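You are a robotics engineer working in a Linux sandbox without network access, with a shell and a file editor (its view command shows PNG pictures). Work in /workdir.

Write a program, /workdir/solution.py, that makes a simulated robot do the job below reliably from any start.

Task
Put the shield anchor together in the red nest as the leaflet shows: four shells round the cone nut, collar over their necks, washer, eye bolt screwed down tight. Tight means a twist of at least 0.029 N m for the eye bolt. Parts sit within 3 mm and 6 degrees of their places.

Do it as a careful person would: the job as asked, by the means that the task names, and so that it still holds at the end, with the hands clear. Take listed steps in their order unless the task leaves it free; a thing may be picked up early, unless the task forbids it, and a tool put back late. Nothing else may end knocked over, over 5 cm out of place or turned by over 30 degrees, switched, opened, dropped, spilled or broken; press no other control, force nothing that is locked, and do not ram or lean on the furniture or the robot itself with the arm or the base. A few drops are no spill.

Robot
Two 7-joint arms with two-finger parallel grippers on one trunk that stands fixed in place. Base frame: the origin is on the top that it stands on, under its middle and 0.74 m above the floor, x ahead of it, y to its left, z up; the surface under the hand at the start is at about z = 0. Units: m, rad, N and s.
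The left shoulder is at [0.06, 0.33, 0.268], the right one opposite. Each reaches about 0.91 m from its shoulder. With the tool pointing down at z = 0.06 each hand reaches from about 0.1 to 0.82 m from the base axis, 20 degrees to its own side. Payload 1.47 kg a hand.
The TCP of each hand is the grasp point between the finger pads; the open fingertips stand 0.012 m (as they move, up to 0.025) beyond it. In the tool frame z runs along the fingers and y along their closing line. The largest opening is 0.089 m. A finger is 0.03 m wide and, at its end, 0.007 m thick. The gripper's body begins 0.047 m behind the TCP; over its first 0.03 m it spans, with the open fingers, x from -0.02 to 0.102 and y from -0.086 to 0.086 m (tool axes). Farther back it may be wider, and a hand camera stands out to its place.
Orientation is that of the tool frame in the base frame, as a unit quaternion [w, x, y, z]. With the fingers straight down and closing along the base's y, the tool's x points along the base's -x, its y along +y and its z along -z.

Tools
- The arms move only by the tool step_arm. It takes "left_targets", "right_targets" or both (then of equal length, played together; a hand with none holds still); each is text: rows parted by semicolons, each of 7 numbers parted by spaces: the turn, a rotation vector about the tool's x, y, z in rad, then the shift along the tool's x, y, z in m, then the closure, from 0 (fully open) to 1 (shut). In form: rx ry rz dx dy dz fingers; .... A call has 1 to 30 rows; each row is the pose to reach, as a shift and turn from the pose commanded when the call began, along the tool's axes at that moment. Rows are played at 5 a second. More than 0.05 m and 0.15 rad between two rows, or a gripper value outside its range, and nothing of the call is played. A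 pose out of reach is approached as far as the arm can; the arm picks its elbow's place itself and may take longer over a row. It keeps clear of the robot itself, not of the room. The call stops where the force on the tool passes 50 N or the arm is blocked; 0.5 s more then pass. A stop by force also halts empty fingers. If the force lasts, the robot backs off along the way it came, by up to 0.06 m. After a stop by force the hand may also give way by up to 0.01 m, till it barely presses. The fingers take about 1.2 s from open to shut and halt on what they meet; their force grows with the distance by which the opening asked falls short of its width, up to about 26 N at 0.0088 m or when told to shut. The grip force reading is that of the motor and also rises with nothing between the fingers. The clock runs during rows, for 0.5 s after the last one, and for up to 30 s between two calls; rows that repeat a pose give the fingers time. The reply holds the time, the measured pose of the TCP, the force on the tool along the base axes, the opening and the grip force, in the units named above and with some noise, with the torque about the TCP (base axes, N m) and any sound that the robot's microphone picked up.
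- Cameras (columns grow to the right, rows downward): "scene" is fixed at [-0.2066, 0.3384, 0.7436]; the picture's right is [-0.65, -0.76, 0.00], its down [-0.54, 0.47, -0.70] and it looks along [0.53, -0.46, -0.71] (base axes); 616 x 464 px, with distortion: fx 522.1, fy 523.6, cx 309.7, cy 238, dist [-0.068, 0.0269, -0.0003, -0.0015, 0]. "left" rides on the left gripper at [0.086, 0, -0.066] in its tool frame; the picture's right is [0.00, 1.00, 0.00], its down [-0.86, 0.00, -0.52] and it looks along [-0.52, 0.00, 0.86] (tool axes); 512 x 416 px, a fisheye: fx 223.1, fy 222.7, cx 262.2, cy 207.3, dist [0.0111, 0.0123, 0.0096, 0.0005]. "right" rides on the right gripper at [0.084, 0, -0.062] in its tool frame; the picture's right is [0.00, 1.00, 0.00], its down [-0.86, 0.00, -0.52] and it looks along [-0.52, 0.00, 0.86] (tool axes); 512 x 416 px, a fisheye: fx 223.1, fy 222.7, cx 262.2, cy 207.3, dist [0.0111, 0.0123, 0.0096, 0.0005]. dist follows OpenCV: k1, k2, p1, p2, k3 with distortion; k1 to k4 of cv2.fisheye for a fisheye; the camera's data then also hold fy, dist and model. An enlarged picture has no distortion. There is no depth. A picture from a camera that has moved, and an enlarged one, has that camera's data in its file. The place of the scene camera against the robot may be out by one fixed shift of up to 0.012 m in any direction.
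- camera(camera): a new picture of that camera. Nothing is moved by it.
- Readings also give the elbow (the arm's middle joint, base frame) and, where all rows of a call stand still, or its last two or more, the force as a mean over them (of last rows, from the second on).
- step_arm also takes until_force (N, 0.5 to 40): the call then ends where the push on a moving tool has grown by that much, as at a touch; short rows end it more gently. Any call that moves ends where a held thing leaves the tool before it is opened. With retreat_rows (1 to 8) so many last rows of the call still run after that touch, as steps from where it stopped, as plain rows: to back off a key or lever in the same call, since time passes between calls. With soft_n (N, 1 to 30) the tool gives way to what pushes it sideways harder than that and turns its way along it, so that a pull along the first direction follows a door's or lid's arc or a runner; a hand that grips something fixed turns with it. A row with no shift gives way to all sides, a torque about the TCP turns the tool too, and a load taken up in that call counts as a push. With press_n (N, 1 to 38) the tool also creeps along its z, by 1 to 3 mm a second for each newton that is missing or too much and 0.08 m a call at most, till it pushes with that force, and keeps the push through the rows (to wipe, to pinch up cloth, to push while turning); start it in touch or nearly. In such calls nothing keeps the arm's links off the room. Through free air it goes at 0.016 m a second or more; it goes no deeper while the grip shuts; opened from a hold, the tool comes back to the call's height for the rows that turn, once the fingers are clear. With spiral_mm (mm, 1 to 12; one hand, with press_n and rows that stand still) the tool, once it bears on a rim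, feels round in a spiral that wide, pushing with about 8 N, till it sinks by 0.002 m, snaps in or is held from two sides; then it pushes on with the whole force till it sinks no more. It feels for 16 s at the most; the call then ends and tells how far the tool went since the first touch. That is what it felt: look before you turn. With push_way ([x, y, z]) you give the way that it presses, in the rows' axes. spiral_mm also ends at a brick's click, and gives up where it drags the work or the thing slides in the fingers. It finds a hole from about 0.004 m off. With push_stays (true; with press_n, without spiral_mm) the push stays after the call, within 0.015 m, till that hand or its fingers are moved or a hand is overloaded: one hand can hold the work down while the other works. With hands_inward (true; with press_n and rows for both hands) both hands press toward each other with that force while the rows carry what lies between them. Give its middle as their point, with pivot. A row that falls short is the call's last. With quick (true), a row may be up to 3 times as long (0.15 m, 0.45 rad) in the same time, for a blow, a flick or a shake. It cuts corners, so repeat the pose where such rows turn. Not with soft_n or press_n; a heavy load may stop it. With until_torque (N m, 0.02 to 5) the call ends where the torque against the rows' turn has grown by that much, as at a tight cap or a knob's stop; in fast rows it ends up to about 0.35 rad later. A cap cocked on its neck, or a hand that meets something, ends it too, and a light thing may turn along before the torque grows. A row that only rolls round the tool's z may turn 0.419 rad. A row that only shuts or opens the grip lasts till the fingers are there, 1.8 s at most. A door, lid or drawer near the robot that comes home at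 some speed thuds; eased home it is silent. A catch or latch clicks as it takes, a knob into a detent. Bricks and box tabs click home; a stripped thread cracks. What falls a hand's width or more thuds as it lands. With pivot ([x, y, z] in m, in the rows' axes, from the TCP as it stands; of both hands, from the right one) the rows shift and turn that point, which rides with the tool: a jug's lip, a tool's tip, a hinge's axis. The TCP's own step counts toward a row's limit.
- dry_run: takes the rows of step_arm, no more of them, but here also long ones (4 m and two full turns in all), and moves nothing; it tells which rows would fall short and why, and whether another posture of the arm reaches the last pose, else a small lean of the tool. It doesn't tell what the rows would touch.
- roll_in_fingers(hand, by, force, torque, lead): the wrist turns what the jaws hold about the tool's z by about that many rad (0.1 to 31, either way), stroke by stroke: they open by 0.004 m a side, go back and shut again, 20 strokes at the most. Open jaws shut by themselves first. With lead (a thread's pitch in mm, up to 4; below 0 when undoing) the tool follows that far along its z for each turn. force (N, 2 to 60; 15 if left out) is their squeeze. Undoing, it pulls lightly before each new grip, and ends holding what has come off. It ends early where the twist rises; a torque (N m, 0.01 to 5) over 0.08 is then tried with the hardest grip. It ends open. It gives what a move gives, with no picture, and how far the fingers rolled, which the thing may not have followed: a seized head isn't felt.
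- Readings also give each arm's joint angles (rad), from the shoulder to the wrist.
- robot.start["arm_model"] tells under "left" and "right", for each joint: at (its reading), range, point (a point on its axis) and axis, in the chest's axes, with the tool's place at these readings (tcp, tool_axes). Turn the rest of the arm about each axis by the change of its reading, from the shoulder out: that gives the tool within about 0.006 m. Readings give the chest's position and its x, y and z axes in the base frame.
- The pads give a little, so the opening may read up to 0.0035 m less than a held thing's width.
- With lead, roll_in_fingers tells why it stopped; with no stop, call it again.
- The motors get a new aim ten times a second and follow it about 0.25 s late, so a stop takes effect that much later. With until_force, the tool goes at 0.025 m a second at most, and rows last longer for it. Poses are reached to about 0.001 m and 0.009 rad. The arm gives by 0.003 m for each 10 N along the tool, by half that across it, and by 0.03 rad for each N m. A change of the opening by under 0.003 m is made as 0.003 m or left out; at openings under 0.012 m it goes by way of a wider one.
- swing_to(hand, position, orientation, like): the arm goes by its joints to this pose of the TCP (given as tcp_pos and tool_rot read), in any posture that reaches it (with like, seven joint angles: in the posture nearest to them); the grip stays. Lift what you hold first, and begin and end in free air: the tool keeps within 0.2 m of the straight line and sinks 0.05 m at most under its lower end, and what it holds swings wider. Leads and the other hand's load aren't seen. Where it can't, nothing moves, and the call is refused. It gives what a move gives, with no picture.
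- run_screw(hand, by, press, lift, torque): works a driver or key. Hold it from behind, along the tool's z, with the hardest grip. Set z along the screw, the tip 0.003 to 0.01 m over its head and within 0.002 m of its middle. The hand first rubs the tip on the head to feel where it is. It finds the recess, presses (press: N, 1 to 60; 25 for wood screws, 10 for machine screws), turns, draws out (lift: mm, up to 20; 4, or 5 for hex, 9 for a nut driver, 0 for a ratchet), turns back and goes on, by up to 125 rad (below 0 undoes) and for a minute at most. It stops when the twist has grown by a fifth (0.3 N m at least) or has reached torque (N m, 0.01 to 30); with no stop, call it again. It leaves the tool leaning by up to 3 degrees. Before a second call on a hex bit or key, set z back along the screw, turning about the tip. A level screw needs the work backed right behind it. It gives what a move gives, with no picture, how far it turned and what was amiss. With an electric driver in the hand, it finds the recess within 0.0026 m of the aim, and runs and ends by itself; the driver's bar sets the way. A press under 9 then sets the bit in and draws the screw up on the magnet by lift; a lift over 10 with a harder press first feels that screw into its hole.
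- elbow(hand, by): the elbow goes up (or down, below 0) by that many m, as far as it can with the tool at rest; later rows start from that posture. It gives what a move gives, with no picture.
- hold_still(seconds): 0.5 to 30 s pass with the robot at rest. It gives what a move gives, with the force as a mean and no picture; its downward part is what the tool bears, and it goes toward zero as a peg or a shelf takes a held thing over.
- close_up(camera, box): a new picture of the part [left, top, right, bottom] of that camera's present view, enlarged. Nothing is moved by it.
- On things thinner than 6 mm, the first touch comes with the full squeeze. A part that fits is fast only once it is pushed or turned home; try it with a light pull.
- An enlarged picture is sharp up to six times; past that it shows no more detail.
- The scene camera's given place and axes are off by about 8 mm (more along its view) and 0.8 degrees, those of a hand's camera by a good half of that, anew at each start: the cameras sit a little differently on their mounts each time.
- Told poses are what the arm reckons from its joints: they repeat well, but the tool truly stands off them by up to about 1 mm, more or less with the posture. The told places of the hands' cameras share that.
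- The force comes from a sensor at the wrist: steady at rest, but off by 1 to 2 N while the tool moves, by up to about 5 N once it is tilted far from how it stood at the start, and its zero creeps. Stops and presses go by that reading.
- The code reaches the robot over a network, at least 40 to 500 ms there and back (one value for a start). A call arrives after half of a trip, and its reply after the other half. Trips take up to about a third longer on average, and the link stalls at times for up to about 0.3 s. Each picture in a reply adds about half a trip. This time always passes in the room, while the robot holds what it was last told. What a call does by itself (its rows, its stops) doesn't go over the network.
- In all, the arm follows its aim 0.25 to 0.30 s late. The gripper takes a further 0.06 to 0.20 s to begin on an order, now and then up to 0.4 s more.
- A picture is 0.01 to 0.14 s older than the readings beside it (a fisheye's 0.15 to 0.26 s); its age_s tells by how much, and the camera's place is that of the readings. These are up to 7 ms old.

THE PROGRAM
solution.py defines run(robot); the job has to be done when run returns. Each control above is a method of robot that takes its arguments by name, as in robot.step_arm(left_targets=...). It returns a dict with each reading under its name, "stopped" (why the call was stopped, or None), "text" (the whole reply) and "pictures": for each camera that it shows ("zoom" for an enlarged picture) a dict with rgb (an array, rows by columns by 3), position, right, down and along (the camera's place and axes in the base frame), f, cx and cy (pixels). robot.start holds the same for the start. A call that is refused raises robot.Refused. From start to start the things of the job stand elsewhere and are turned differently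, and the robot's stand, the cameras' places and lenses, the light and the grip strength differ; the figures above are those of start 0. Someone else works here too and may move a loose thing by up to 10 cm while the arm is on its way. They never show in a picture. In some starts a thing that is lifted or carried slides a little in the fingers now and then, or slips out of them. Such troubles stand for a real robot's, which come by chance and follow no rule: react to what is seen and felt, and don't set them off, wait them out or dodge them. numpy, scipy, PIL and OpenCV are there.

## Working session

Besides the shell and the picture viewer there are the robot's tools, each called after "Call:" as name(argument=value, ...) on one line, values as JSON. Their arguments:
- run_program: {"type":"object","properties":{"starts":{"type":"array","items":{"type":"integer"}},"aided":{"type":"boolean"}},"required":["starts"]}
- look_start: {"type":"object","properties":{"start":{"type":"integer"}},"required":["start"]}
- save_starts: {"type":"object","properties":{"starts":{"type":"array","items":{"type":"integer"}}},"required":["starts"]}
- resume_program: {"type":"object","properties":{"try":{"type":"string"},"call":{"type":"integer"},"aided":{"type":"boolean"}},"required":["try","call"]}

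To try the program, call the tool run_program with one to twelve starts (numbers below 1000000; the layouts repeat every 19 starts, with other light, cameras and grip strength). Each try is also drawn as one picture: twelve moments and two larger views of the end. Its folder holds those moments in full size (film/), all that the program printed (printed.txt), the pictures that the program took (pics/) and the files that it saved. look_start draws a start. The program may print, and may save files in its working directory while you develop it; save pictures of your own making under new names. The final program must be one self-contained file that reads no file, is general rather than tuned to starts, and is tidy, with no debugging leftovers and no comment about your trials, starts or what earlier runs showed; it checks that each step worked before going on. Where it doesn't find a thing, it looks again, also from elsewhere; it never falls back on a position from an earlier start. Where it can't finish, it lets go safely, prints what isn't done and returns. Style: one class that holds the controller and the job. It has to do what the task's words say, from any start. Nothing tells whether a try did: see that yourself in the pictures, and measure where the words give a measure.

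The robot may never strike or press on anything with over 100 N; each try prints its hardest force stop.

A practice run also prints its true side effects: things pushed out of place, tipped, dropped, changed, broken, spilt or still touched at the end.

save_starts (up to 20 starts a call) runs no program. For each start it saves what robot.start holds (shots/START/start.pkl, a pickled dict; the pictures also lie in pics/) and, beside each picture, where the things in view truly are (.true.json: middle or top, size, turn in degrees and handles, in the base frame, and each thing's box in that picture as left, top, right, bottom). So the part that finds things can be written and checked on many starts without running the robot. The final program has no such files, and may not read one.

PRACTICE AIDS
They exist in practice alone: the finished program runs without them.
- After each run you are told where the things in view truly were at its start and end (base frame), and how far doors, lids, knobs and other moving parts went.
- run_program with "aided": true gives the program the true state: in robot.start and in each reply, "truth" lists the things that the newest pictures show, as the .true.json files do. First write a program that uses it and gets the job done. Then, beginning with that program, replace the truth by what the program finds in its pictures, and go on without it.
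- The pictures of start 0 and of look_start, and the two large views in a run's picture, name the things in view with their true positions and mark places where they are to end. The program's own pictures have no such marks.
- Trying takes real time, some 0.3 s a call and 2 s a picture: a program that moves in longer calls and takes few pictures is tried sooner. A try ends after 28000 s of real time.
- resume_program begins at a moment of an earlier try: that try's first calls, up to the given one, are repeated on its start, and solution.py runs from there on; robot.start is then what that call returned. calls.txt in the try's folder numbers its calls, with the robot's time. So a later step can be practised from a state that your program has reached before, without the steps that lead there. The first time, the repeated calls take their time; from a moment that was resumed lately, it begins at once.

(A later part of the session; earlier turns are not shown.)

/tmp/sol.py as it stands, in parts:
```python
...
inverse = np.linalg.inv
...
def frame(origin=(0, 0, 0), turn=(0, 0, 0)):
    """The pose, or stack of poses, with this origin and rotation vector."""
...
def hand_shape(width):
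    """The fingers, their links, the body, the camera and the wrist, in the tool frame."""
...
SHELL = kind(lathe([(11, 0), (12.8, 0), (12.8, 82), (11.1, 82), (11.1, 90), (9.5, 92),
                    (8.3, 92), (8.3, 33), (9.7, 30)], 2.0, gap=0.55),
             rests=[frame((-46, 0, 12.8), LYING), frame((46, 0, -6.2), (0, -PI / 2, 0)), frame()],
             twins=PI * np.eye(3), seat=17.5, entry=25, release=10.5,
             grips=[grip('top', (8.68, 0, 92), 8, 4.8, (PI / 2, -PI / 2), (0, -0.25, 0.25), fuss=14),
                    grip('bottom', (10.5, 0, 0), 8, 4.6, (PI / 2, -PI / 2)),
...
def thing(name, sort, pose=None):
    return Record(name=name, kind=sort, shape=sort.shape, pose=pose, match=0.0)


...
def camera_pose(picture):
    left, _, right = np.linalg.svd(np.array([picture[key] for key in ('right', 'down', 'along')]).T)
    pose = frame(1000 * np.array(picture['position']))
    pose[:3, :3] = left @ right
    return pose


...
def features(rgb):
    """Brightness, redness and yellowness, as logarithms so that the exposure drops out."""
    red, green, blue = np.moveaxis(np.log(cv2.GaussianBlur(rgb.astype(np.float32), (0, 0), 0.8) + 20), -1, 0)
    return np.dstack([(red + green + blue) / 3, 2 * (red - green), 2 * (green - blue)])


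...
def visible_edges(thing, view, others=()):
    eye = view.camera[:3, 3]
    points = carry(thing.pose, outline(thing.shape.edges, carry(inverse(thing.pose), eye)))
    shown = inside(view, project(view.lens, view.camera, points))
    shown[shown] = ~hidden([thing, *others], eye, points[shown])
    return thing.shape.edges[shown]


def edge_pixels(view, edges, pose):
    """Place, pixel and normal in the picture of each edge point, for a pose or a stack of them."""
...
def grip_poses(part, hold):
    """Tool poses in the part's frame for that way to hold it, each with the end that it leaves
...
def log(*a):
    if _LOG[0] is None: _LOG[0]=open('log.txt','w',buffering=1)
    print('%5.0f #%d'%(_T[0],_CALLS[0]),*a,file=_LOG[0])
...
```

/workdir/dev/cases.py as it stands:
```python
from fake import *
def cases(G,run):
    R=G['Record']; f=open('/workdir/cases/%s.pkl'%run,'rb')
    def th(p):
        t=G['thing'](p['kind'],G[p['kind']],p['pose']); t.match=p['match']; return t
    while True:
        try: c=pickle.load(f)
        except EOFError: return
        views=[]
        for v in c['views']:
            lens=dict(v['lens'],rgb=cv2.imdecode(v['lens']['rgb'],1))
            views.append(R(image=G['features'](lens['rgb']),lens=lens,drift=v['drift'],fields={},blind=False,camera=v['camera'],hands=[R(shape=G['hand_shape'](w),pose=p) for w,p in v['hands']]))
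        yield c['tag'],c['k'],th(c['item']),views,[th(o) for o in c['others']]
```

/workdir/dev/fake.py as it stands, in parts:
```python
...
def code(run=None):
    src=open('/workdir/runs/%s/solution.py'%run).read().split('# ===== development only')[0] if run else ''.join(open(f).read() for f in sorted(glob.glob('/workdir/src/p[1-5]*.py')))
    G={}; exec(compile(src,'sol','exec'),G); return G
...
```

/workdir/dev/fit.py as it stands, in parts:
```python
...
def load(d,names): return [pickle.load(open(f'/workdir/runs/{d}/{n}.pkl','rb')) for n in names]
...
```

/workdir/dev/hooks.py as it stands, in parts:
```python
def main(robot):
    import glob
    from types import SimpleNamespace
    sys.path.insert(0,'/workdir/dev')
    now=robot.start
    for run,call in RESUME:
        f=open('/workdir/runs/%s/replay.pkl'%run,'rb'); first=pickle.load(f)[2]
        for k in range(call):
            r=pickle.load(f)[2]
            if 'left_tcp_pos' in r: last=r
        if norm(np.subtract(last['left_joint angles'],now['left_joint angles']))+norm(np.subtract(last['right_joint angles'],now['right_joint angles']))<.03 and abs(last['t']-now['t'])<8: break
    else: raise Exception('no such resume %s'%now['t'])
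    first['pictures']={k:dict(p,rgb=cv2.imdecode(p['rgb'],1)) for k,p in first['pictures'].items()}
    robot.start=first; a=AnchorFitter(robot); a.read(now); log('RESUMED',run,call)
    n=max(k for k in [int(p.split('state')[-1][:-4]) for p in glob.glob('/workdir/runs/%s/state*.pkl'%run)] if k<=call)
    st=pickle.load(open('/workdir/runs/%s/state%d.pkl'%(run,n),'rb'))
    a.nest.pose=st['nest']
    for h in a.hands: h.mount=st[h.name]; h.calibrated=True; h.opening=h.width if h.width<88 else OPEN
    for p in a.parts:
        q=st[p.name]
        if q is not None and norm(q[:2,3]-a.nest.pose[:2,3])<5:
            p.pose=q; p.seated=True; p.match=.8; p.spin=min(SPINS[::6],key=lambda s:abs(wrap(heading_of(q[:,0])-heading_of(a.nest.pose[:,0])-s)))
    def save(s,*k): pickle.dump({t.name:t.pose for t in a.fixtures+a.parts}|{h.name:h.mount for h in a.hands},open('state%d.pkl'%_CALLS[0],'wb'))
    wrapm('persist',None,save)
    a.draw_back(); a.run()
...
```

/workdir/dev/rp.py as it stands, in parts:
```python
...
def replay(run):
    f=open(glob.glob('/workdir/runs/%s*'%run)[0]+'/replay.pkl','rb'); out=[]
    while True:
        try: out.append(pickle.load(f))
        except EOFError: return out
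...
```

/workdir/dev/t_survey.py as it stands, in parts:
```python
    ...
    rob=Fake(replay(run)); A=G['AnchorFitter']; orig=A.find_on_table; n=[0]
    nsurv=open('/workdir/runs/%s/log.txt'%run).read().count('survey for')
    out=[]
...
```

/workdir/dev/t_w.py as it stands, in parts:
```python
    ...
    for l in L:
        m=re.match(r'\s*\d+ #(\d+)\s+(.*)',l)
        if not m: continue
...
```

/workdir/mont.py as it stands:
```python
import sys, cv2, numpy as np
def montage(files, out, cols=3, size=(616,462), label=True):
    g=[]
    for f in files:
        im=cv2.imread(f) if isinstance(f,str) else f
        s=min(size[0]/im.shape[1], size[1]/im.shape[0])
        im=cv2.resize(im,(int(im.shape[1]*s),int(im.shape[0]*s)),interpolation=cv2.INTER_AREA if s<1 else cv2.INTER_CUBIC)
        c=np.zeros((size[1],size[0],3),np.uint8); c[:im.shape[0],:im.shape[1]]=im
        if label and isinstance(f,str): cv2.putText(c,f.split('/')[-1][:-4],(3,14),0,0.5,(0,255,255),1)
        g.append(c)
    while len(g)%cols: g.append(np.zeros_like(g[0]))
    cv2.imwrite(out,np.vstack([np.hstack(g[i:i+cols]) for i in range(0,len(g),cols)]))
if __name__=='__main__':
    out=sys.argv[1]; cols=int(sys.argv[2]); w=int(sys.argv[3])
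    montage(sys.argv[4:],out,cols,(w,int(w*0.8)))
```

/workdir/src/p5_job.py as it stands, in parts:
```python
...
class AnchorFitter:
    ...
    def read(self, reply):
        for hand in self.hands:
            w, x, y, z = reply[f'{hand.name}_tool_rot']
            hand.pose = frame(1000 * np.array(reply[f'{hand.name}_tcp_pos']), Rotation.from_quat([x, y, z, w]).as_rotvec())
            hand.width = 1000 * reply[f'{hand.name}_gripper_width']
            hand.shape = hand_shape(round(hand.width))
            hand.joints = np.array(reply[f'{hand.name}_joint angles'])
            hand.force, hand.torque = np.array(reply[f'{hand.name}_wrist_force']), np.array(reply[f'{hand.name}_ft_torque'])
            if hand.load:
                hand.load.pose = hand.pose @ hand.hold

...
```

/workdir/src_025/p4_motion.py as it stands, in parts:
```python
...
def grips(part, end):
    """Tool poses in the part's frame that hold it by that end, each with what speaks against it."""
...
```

View /workdir/v/b.png

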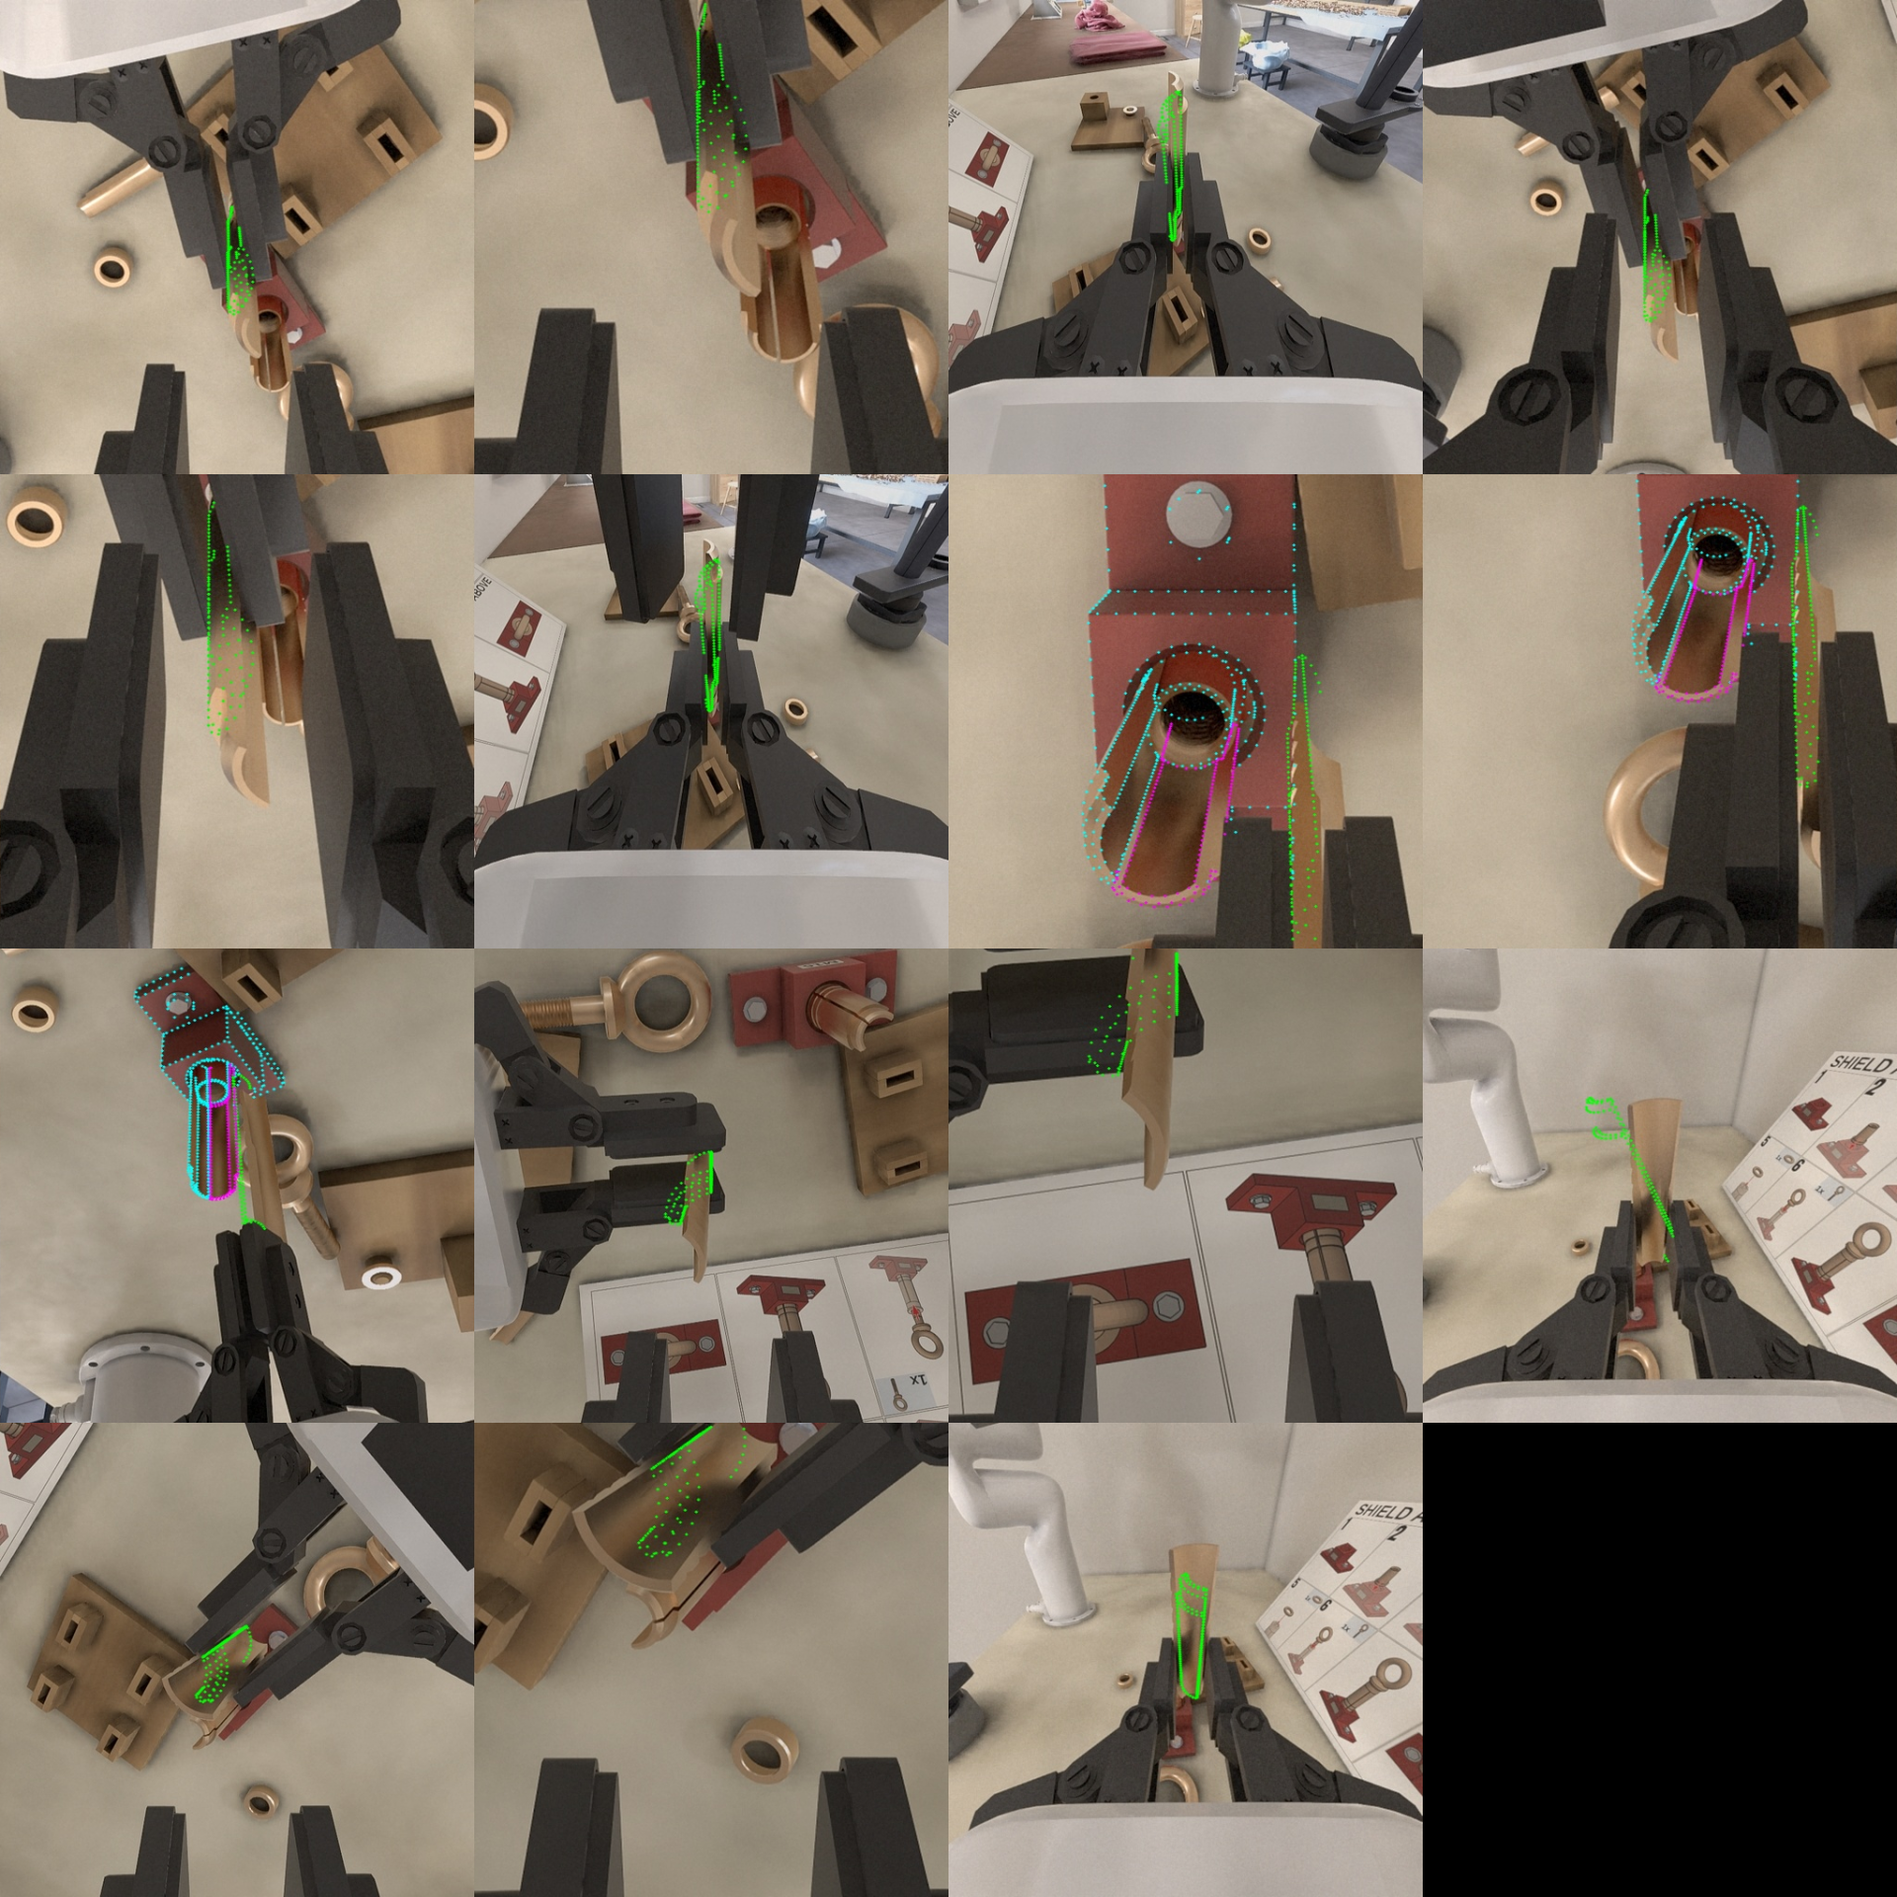

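View /workdir/v/a.png

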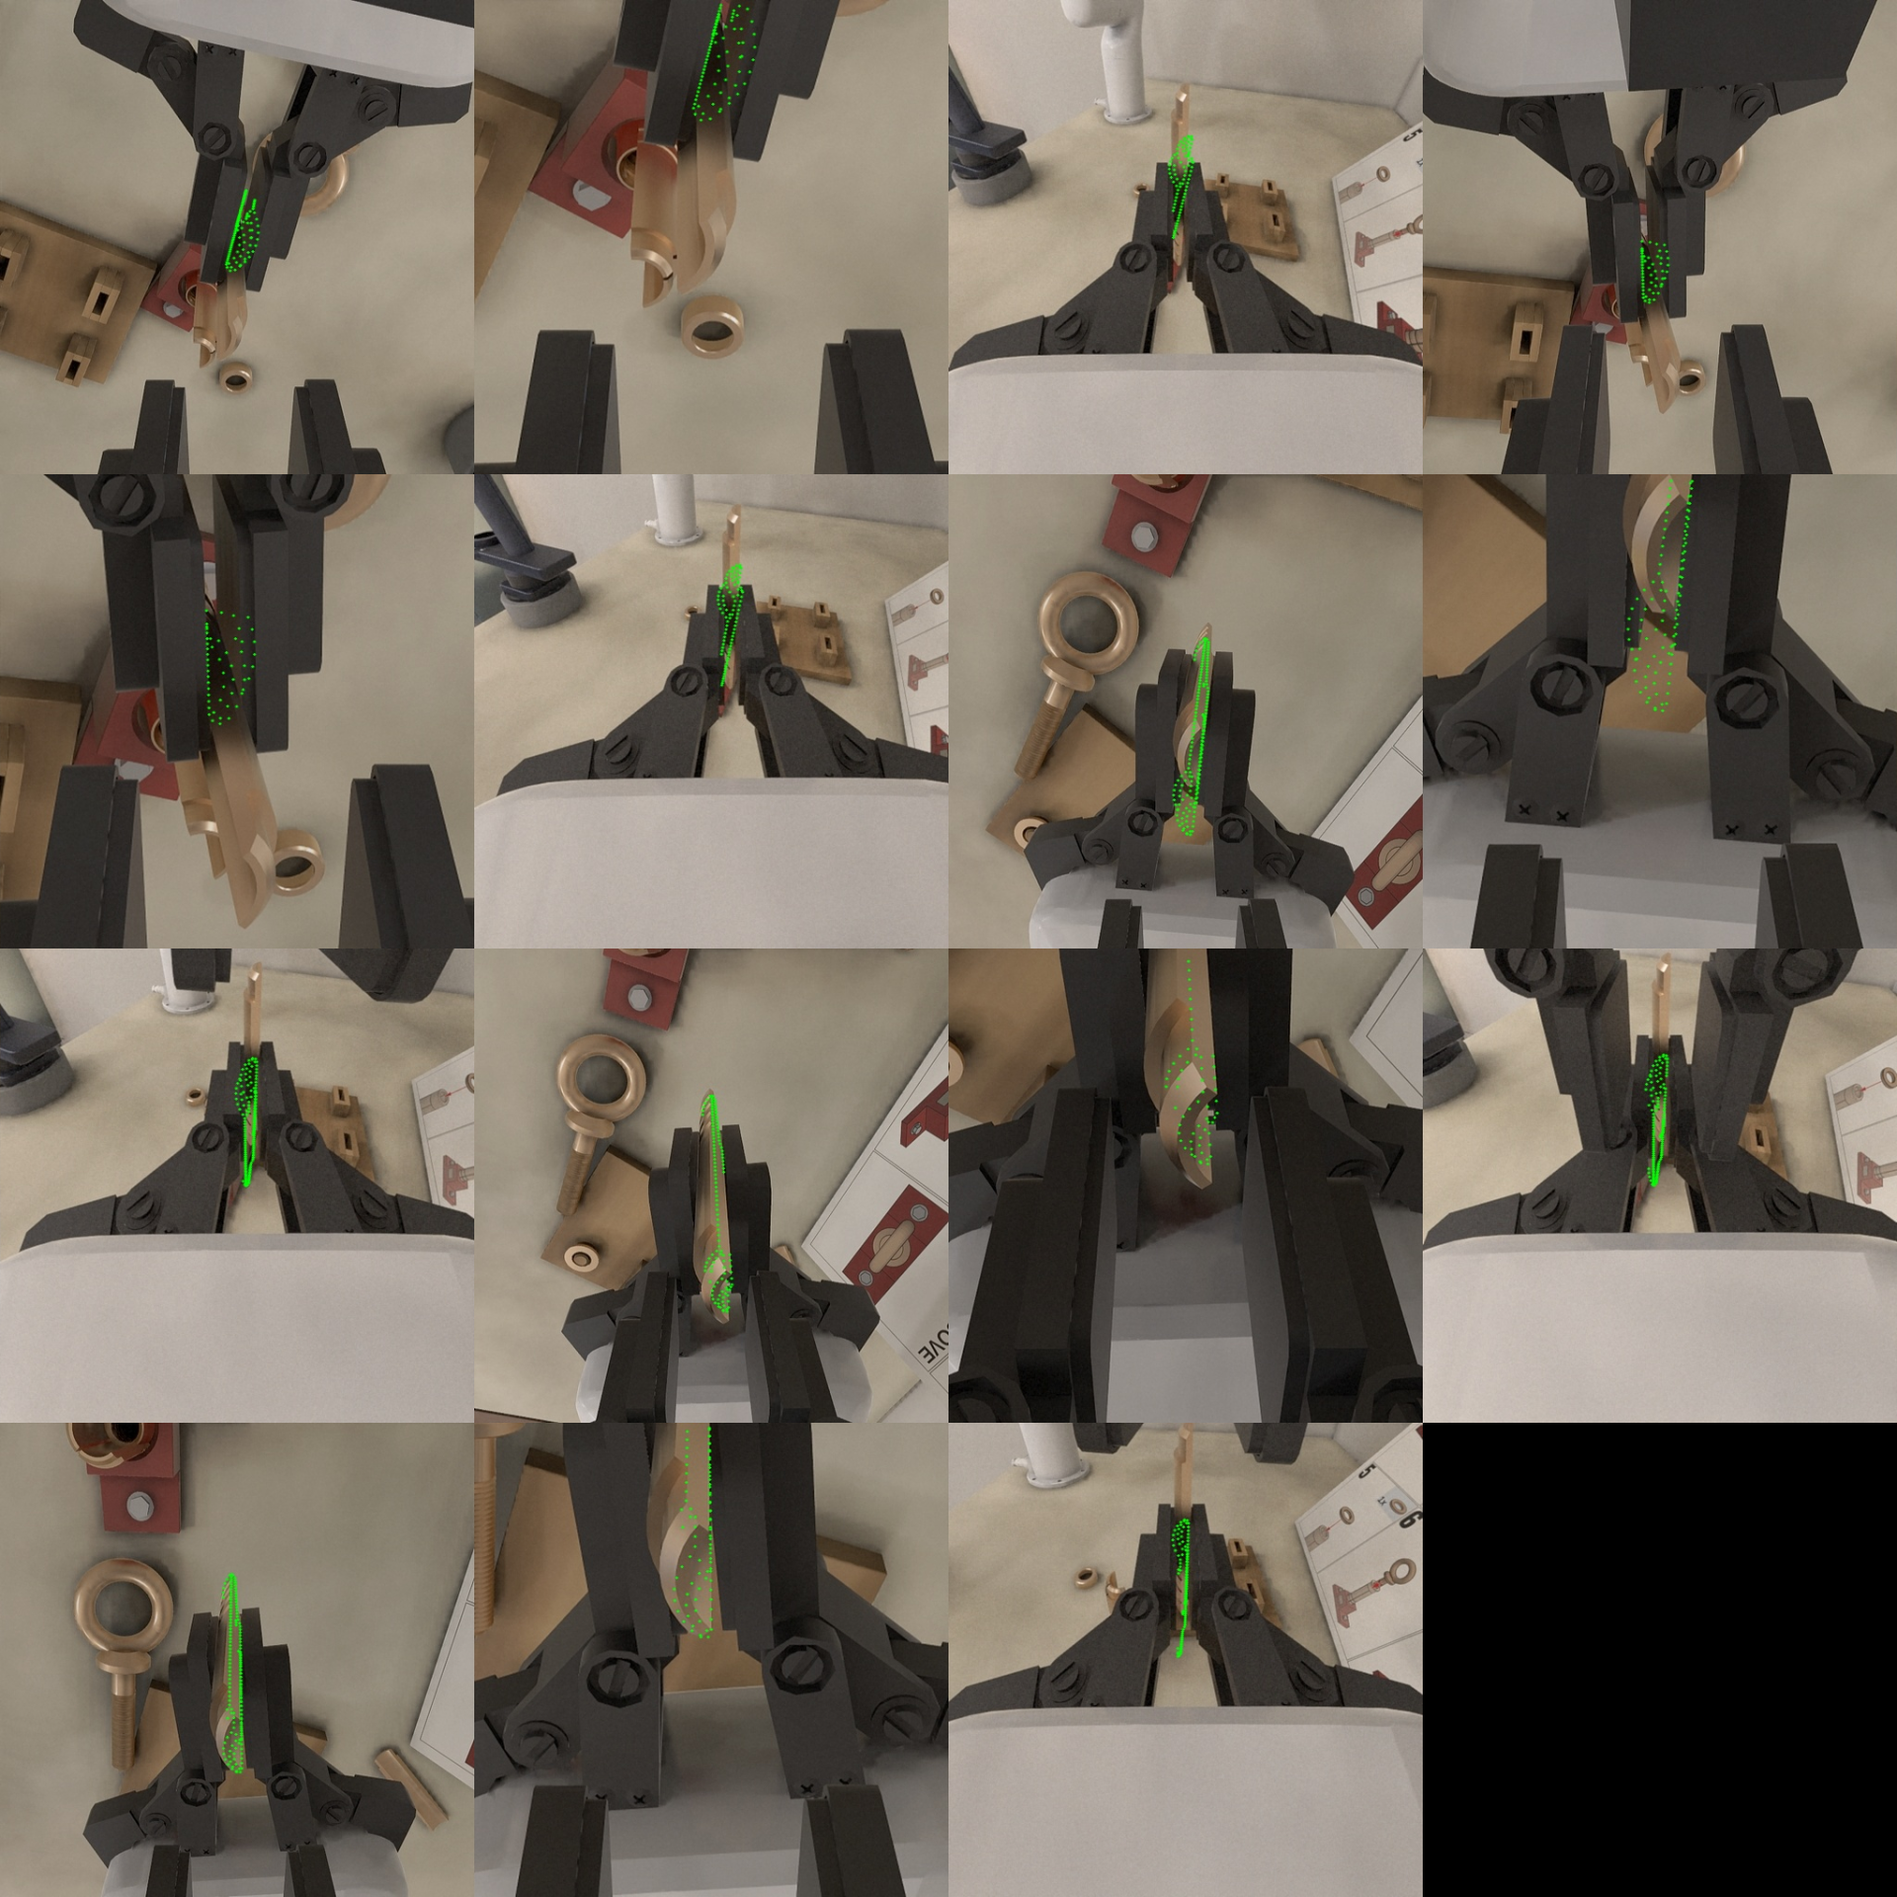

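```bash
cd /workdir; cat dev/rp.py; cat dev/fake.py | head -60; cat dev/t_twin.py; python - <<'E'
import pickle,numpy as np
f=open('runs/027_start5/replay.pkl','rb'); k=0
while True:
    try: n,kw,r=pickle.load(f)
    except EOFError: break
    if 944<=k<=978 and 'left_elbow' in r and n not in('close_up','camera','dry_run'): print(k,n,r['left_tcp_pos'],r['left_elbow'],r['left_joint angles'])
    k+=1
E
```

```text
import pickle,glob,cv2,sys
def replay(run):
    f=open(glob.glob('/workdir/runs/%s*'%run)[0]+'/replay.pkl','rb'); out=[]
    while True:
        try: out.append(pickle.load(f))
        except EOFError: return out
if __name__=='__main__':
    R=replay(sys.argv[1])
    for k in map(int,sys.argv[2:]):
        n,kw,r=R[k]; print(k,n,{a:b for a,b in kw.items() if 'targets' not in a},r['text'].replace('\n',' | ')[:900])
import sys,pickle,glob,json,cv2,time,copy,resource
sys.path.insert(0,'/workdir/dev'); sys.path.insert(0,'/workdir')
from rp import replay
import numpy as np
np.set_printoptions(precision=2,suppress=True,linewidth=200)
cv2.setNumThreads(1)
class Done(BaseException): pass
def dec(r):
    r=dict(r)
    if r.get('pictures'): r['pictures']={k:dict(p,rgb=cv2.imdecode(p['rgb'],1)) for k,p in r['pictures'].items()}
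    return r
class Fake:
    class Refused(Exception): pass
    def __init__(s,R): s.R=R; s.k=0; s.start=dec(R[0][2])
    def __getattr__(s,name):
        def call(**kw):
            s.k+=1
            if s.k>=len(s.R) or s.R[s.k][0]!=name: raise Done()
            return dec(s.R[s.k][2])
        return call
def code(run=None):
    src=open('/workdir/runs/%s/solution.py'%run).read().split('# ===== development only')[0] if run else ''.join(open(f).read() for f in sorted(glob.glob('/workdir/src/p[1-5]*.py')))
    G={}; exec(compile(src,'sol','exec'),G); return G
def rss(): return resource.getrusage(resource.RUSAGE_SELF).ru_maxrss//1024
from cases import *
G=code(); globals().update({k:v for k,v in G.items() if not k.startswith('__')})
for run in sys.argv[1:]:
  for tag,k,item,views,others in cases(G,run):
    if item.name=='COLLAR' and (tag=='track' or item.match>.44) or item.name=='SHELL' and item.match>.7 and abs(item.pose[2,2])<.5:
        out=[]; c=item.kind.middle
        for turn in [(0,0,0),*item.kind.twins]:
            t=loosened(thing('',item.kind,item.pose@frame(c,turn)@frame(-c)),1.5,.1); v=fit([t],views,(2,1.5,1,.8),others); m=t.match; prove(t,v,others); out.append('%.2f/%.2f'%(m,t.match))
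        print(run[4:],tag,k,item.name,'%.2f'%item.match,'z%+.1f'%item.pose[2,2],*out)
945 step_arm [0.2801, 0.41, 0.3091] [-0.071, 0.1781, 0.4881] [-0.791, -0.911, 0.272, 2.485, 0.218, 1.546, 0.944]
946 swing_to [0.2803, 0.4099, 0.3095] [-0.0969, 0.221, 0.4961] [-0.567, -0.873, 0.136, 2.489, 0.108, 1.52, 1.086]
947 step_arm [0.2802, 0.4099, 0.3096] [-0.0978, 0.2208, 0.4959] [-0.569, -0.874, 0.138, 2.489, 0.108, 1.52, 1.084]
949 step_arm [0.1475, 0.1598, 0.1457] [-0.1729, 0.437, 0.4191] [0.539, -1.189, 0.564, 3.004, 0.545, 1.312, 0.436]
953 step_arm [0.1484, 0.1589, 0.1449] [-0.174, 0.439, 0.4168] [0.546, -1.196, 0.574, 3.007, 0.548, 1.306, 0.443]
954 step_arm [0.1468, 0.1592, 0.1449] [-0.1738, 0.4401, 0.4152] [0.55, -1.201, 0.576, 3.009, 0.55, 1.309, 0.447]
955 step_arm [0.147, 0.1589, 0.1445] [-0.1732, 0.4381, 0.419] [0.545, -1.187, 0.572, 3.005, 0.55, 1.307, 0.442]
956 step_arm [0.1486, 0.1592, 0.0462] [0.2001, 0.5738, 0.365] [1.913, -1.283, -1.292, 3.1, -1.274, 1.295, 1.689]
957 step_arm [0.1472, 0.1592, 0.0372] [0.2029, 0.5691, 0.373] [1.925, -1.248, -1.335, 3.11, -1.332, 1.258, 1.716]
958 step_arm [0.1475, 0.1594, 0.0265] [0.2049, 0.5649, 0.3789] [1.934, -1.211, -1.408, 3.108, -1.398, 1.215, 1.73]
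961 step_arm [0.1482, 0.1584, 0.0263] [0.2082, 0.563, 0.3799] [1.95, -1.208, -1.412, 3.098, -1.389, 1.216, 1.723]
962 step_arm [0.1476, 0.1586, 0.0261] [0.209, 0.5619, 0.381] [1.953, -1.204, -1.405, 3.105, -1.396, 1.215, 1.737]
963 step_arm [0.148, 0.1588, 0.0261] [0.2051, 0.5639, 0.38] [1.937, -1.208, -1.41, 3.107, -1.4, 1.211, 1.723]
964 step_arm [0.1485, 0.1591, 0.0249] [0.2091, 0.5629, 0.3778] [1.95, -1.215, -1.424, 3.098, -1.401, 1.222, 1.723]
965 step_arm [0.1484, 0.1591, 0.026] [0.2082, 0.564, 0.3771] [1.948, -1.216, -1.417, 3.098, -1.396, 1.223, 1.721]
966 step_arm [0.1484, 0.1591, 0.0252] [0.2088, 0.5629, 0.378] [1.95, -1.213, -1.424, 3.098, -1.401, 1.22, 1.723]
967 step_arm [0.1485, 0.1591, 0.0261] [0.208, 0.5639, 0.378] [1.948, -1.215, -1.417, 3.098, -1.395, 1.223, 1.721]
968 step_arm [0.1486, 0.1589, 0.027] [0.2069, 0.5651, 0.3769] [1.943, -1.22, -1.412, 3.1, -1.389, 1.225, 1.717]
969 step_arm [0.1491, 0.1596, 0.0611] [0.1959, 0.5789, 0.3589] [1.897, -1.321, -1.204, 3.093, -1.187, 1.339, 1.67]
970 step_arm [0.1468, 0.1588, 0.1449] [0.2099, 0.5761, 0.3398] [1.984, -1.443, -0.827, 2.962, -0.813, 1.566, 1.672]
972 step_arm [0.1591, 0.148, 0.1517] [0.2189, 0.5799, 0.3] [1.997, -1.569, -0.93, 2.92, -0.881, 1.604, 1.506]
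974 step_arm [0.4511, 0.2525, 0.1565] [0.227, 0.577, 0.258] [2.004, -1.679, -1.143, 2.288, -1.379, 1.963, -0.604]
975 step_arm [0.4501, 0.2487, 0.1203] [0.2171, 0.5821, 0.254] [1.96, -1.676, -1.25, 2.33, -1.428, 1.874, -0.614]
976 step_arm [0.4501, 0.2489, 0.1206] [0.2171, 0.5821, 0.254] [1.96, -1.676, -1.25, 2.33, -1.428, 1.874, -0.614]
977 step_arm [0.4495, 0.2485, 0.1811] [0.2279, 0.575, 0.283] [2.012, -1.599, -1.11, 2.251, -1.295, 1.941, -0.6]
978 step_arm [0.4394, 0.2489, 0.1903] [0.2221, 0.5781, 0.295] [1.991, -1.56, -1.093, 2.269, -1.25, 1.929, -0.351]
```

```bash
cd /workdir; cat dev/cases.py dev/t_aloft.py | head -90; ls cases | head -50; nproc; free -g; python - <<'E'
import pickle
r=pickle.load(open('runs/027_start5/replay.pkl','rb'))[2]
print(r['arm_model']['left'].get('range'))
E
grep -l "side" runs/02[3-7]*/log.txt | while read f; do echo $f $(grep -c "took shell . side" $f) $(grep -c "took .* side" $f); done
```

```text
from fake import *
def cases(G,run):
    R=G['Record']; f=open('/workdir/cases/%s.pkl'%run,'rb')
    def th(p):
        t=G['thing'](p['kind'],G[p['kind']],p['pose']); t.match=p['match']; return t
    while True:
        try: c=pickle.load(f)
        except EOFError: return
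        views=[]
        for v in c['views']:
            lens=dict(v['lens'],rgb=cv2.imdecode(v['lens']['rgb'],1))
            views.append(R(image=G['features'](lens['rgb']),lens=lens,drift=v['drift'],fields={},blind=False,camera=v['camera'],hands=[R(shape=G['hand_shape'](w),pose=p) for w,p in v['hands']]))
        yield c['tag'],c['k'],th(c['item']),views,[th(o) for o in c['others']]
from fake import *
G=code(); globals().update({k:v for k,v in G.items() if not k.startswith('__')})
def view(v):
    lens=dict(v['lens'],rgb=cv2.imdecode(v['lens']['rgb'],1))
    return Record(image=features(lens['rgb']),lens=lens,drift=v['drift'],fields={},blind=False,camera=v['camera'],hands=[Record(shape=hand_shape(w),pose=p) for w,p in v['hands']])
def acases(run):
    f=open('/workdir/cases/a%s.pkl'%run,'rb')
    while True:
        try: c=pickle.load(f)
        except EOFError: return
        T=[]
        for p in c['things']:
            t=thing(p['name'],G[p['kind']],p['pose']); t.match=p['match']; t.seated=p['seated']; T.append(t)
        yield c['k'],T,[view(v) for v in c['wide']],[[view(v) for v in n] for n in c['near']]
def brief(t):
    z=t.pose[:3,2]; return 'mid%s z%s m%.2f'%(middle(t).round(),z.round(2),t.match)
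if __name__=='__main__':
  for run in sys.argv[1:]:
    for k,T,wide,near in acases(run):
        parts=T[8:]; fx=T[5:8]
        p=next((p for p in parts if p.pose is None),None)
        if p is None: continue
        others=[t for t in T if t.pose is not None]
        maps=[colour_map(v,'brass',others) for v in wide]
        for f,views in zip(fx,near):
            if len(views)<2: continue
            r=search_aloft(p.kind,f,views,others)
            body=carry(r.pose,r.kind.body)
            if r.match>.42: print(run,k,p.name,f.name,brief(r),'col %.2f'%evidence(wide,maps,body).mean(),'in %.2f'%(distance_to(others,body,0)<-1).mean(),'low %.1f'%surface([r])[:,2].min(),flush=True)
025_start13.pkl
025_start3.pkl
025_start4.pkl
025_start9.pkl
a026_start0.pkl
a026_start13.pkl
a026_start14.pkl
a026_start16.pkl
a026_start2.pkl
a026_start3.pkl
a026_start5.pkl
a026_start7.pkl
a026_start9.pkl
2
               total        used        free      shared  buff/cache   available
Mem:               3           0           3           0           0           3
Swap:              0           0           0
[[-3.05433, 3.05433], [-2.02458, 2.05949], [-3.05433, 3.05433], [-0.05236, 3.15905], [-3.05433, 3.05433], [-1.65806, 3.10669], [-3.05433, 3.05433]]
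runs/023_start0/log.txt 0 1
runs/023_start1/log.txt 0 1
runs/023_start10/log.txt 0 1
runs/023_start11/log.txt 0 1
runs/023_start12/log.txt 0 1
runs/023_start18/log.txt 0 1
runs/023_start3/log.txt 0 1
runs/023_start4/log.txt 0 1
runs/023_start6/log.txt 0 1
runs/023_start7/log.txt 0 1
runs/023_start8/log.txt 0 1
runs/023_start9/log.txt 0 0
runs/025_start1/log.txt 0 1
runs/025_start13/log.txt 0 1
runs/025_start14/log.txt 0 1
runs/025_start15/log.txt 0 2
runs/025_start16/log.txt 0 1
runs/025_start17/log.txt 0 1
runs/025_start4/log.txt 0 2
runs/025_start5/log.txt 0 2
runs/025_start9/log.txt 0 1
runs/026_start0/log.txt 1 3
runs/026_start13/log.txt 0 1
runs/026_start14/log.txt 0 2
runs/026_start16/log.txt 1 2
runs/026_start2/log.txt 0 0
runs/026_start3/log.txt 1 2
runs/026_start5/log.txt 0 1
runs/026_start7/log.txt 1 2
runs/026_start9/log.txt 1 1
runs/027_start5/log.txt 4 4
```

```bash
cd /workdir; cat > dev/t_collect3.py <<'E'
from fake import *
import re
G=code(); globals().update({k:v for k,v in G.items() if not k.startswith('__')})
out=[]
for run in ['026_start0','026_start16','026_start3','026_start7','026_start9','027_start5']:
    R=replay(run); st=pickle.load(open(sorted(glob.glob('/workdir/runs/%s/state*.pkl'%run),key=lambda p:int(p.split('state')[-1][:-4]))[-1],'rb'))
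    first=R[0][2] if run[:3]!='027' else replay('026_start5')[0][2]
    def pose(r,n):
        w,x,y,z=r[n+'_tool_rot']; return frame(1000*np.array(r[n+'_tcp_pos']),Rotation.from_quat([x,y,z,w]).as_rotvec())
    told={n:inverse(pose(first,n))@camera_pose(first['pictures'][n]) for n in('left','right')}
    giver=None
    for l in open('/workdir/runs/%s/log.txt'%run):
        m=re.match(r'\s*\d+ #(\d+)\s+(.*)',l)
        if not m: continue
        k,s=int(m[1]),m[2]
        if re.match(r'took shell . side',s): giver=s.split()[4]; k0=k; w0=s.split()[-1]
        elif re.match(r'took|PUT DOWN',s) or 'slipped' in s: giver=None
        elif giver and (s.startswith('locate shell') or 'TROUBLE in locate' in s):
            j=k
            while R[j][0]=='close_up': j-=1
            last=next(R[i][2] for i in range(j,0,-1) if 'left_tcp_pos' in R[i][2])
            hands={n:(1000*last[n+'_gripper_width'],pose(last,n)) for n in('left','right')}
            views=[]
            for i in range(j+1,k+1):
                n=R[i][1]['camera']; p=R[i][2]['pictures']['zoom']
                views.append(dict(lens=p,camera=camera_pose(p)@inverse(told[n])@st[n],drift=2 if n==giver else .01,hands=[(round(w),q) for w,q in hands.values()]))
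            out.append(dict(run=run,k=k,k0=k0,giver=hands[giver],views=views,log=s)); print(run,k0,k,giver,w0,len(views),s[:100])
pickle.dump(out,open('/workdir/cases/held.pkl','wb'))
E
cd dev; python t_collect3.py
```

```text
026_start0 294 301 right w16.8 3 locate shell 4 [373.4  48.8 161.6] tilt(-2.2 20.1 +1) hd108 m0.85/457 [30]
026_start0 294 310 right w16.8 3 locate shell 4 [373.9  48.2 162.4] tilt(-2.1 20.7 +1) hd111 m0.75/426 [31]
026_start3 363 370 right w17.2 3 locate shell 4 [370.6 -70.1 161.3] tilt(-7.1 17.9 +1) hd111 m0.80/468 [42]
026_start3 363 379 right w17.2 3 locate shell 4 [371.1 -70.1 160.9] tilt(-7.1 17.9 +1) hd111 m0.81/431 [43]
026_start7 415 423 left w16.8 3 locate shell 4 [307.7 -78.3 161.9] tilt(1.1 0.6 +1) hd66 m0.63/366 [40]
026_start7 415 432 left w16.8 3 locate shell 4 [308.5 -77.5 161.8] tilt(0.7 0.1 +1) hd69 m0.64/314 [41]
027_start5 241 249 left w6.0 3 locate shell 3 [353.9 113.1 159.3] tilt(5.8 8.7 +1) hd-34 m0.65/405 [36]
027_start5 241 257 left w6.0 3 locate shell 3 [353.  112.3 159.7] tilt(6.2 9.2 +1) hd-35 m0.62/407 [37]
027_start5 501 511 right w16.8 3 locate shell 3 [ 341.8 -105.9  184.7] tilt(-20.8 -6.9 +1) hd-141 m0.59/357 [65]
027_start5 501 517 right w16.8 3 locate shell 3 [330.8 -90.9 165.1] tilt(-2.2 -17.5 +1) hd-150 m0.61/471 [66]
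027_start5 501 522 right w16.8 3 TROUBLE in locate : the shell 3 is not where it was [67]
027_start5 501 534 right w16.8 3 locate shell 3 [ 290.3 -102.   164. ] tilt(9.2 -12.3 +1) hd4 m0.50/452 [68]
027_start5 501 539 right w16.8 3 locate shell 3 [309.1 -94.3 158.7] tilt(3.7 -18.3 +1) hd6 m0.52/454 [69]
027_start5 501 544 right w16.8 3 locate shell 3 [304.1 -76.4 146.1] tilt(5.3 -16.0 +1) hd2 m0.59/298 [70]
027_start5 501 550 right w16.8 3 TROUBLE in locate : the shell 3 is not where it was [71]
027_start5 705 713 right w6.0 3 locate shell 3 [ 362.5 -115.4  146.3] tilt(10.5 -6.9 +1) hd-160 m0.58/303 [81]
027_start5 705 718 right w6.0 3 locate shell 3 [ 366.7 -121.9  145.5] tilt(8.5 -4.3 +1) hd-159 m0.59/195 [82]
027_start5 705 726 right w6.0 3 locate shell 3 [ 366.8 -119.1  139.9] tilt(10.4 -12.0 +1) hd-156 m0.51/94 [83]
027_start5 705 743 right w6.0 3 locate shell 3 [374.  -59.1 136.5] tilt(4.2 -12.0 +1) hd-162 m0.50/407 [84]
027_start5 705 752 right w6.0 3 locate shell 3 [374.7 -59.4 134.3] tilt(4.2 -10.8 +1) hd-164 m0.55/336 [85]
027_start5 705 767 right w6.0 3 locate shell 3 [376.8 -56.9 131.9] tilt(0.4 -9.9 +1) hd-177 m0.60/372 [86]
027_start5 705 776 right w6.0 3 locate shell 3 [374.1 -58.2 133.9] tilt(0.4 -8.9 +1) hd-175 m0.63/356 [87]
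```

```bash
cd /workdir; cat > dev/t_held.py <<'E'
from fake import *
G=code(); globals().update({k:v for k,v in G.items() if not k.startswith('__')})
from mont import montage
def view(v):
    lens=dict(v['lens'],rgb=cv2.imdecode(v['lens']['rgb'],1))
    return Record(image=features(lens['rgb']),lens=lens,drift=v['drift'],fields={},blind=False,camera=v['camera'],hands=[Record(shape=hand_shape(w),pose=p) for w,p in v['hands']])
def draw(view,things,others=()):
    im=np.ascontiguousarray((255*(view.lens['rgb'][:,:,::-1]/255.)**.75).astype(np.uint8))
    if view.blind is not False: im[view.blind]=im[view.blind]//2+np.array([60,0,0],np.uint8)
    for i,t in enumerate(things):
        e=visible_edges(t,view,[*[o for o in things if o is not t],*others,*view.hands])
        if len(e):
            for u in edge_pixels(view,e,t.pose)[1]: cv2.circle(im,(int(u[0]*16),int(u[1]*16)),14,[(0,255,0),(255,255,0),(255,0,255)][min(i,1+i%2)],-1,cv2.LINE_AA,4)
    return im
C=pickle.load(open('/workdir/cases/held.pkl','rb'))
def nominal(c):
    hold=SHELL.grips[2]; hold=Record(**{**vars(hold),'ways':[(0,0,0)]})
    return inverse(next(grip_poses(thing('',SHELL),hold))[0])
if __name__=='__main__':
    tiles=[]
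    for i in map(int,sys.argv[1:]):
        for v in C[i]['views']:
            v=view(v); b,r,y=np.moveaxis(v.image,-1,0)
            tiles+=[v.lens['rgb'][...,::-1],cv2.applyColorMap(np.clip(r*400,0,255).astype(np.uint8),cv2.COLORMAP_JET)]
    montage(tiles,'/workdir/v/a.png',6,(320,320))
E
cd dev; python t_held.py 0 2 4 6 9 18
```

```text
(no output)
```

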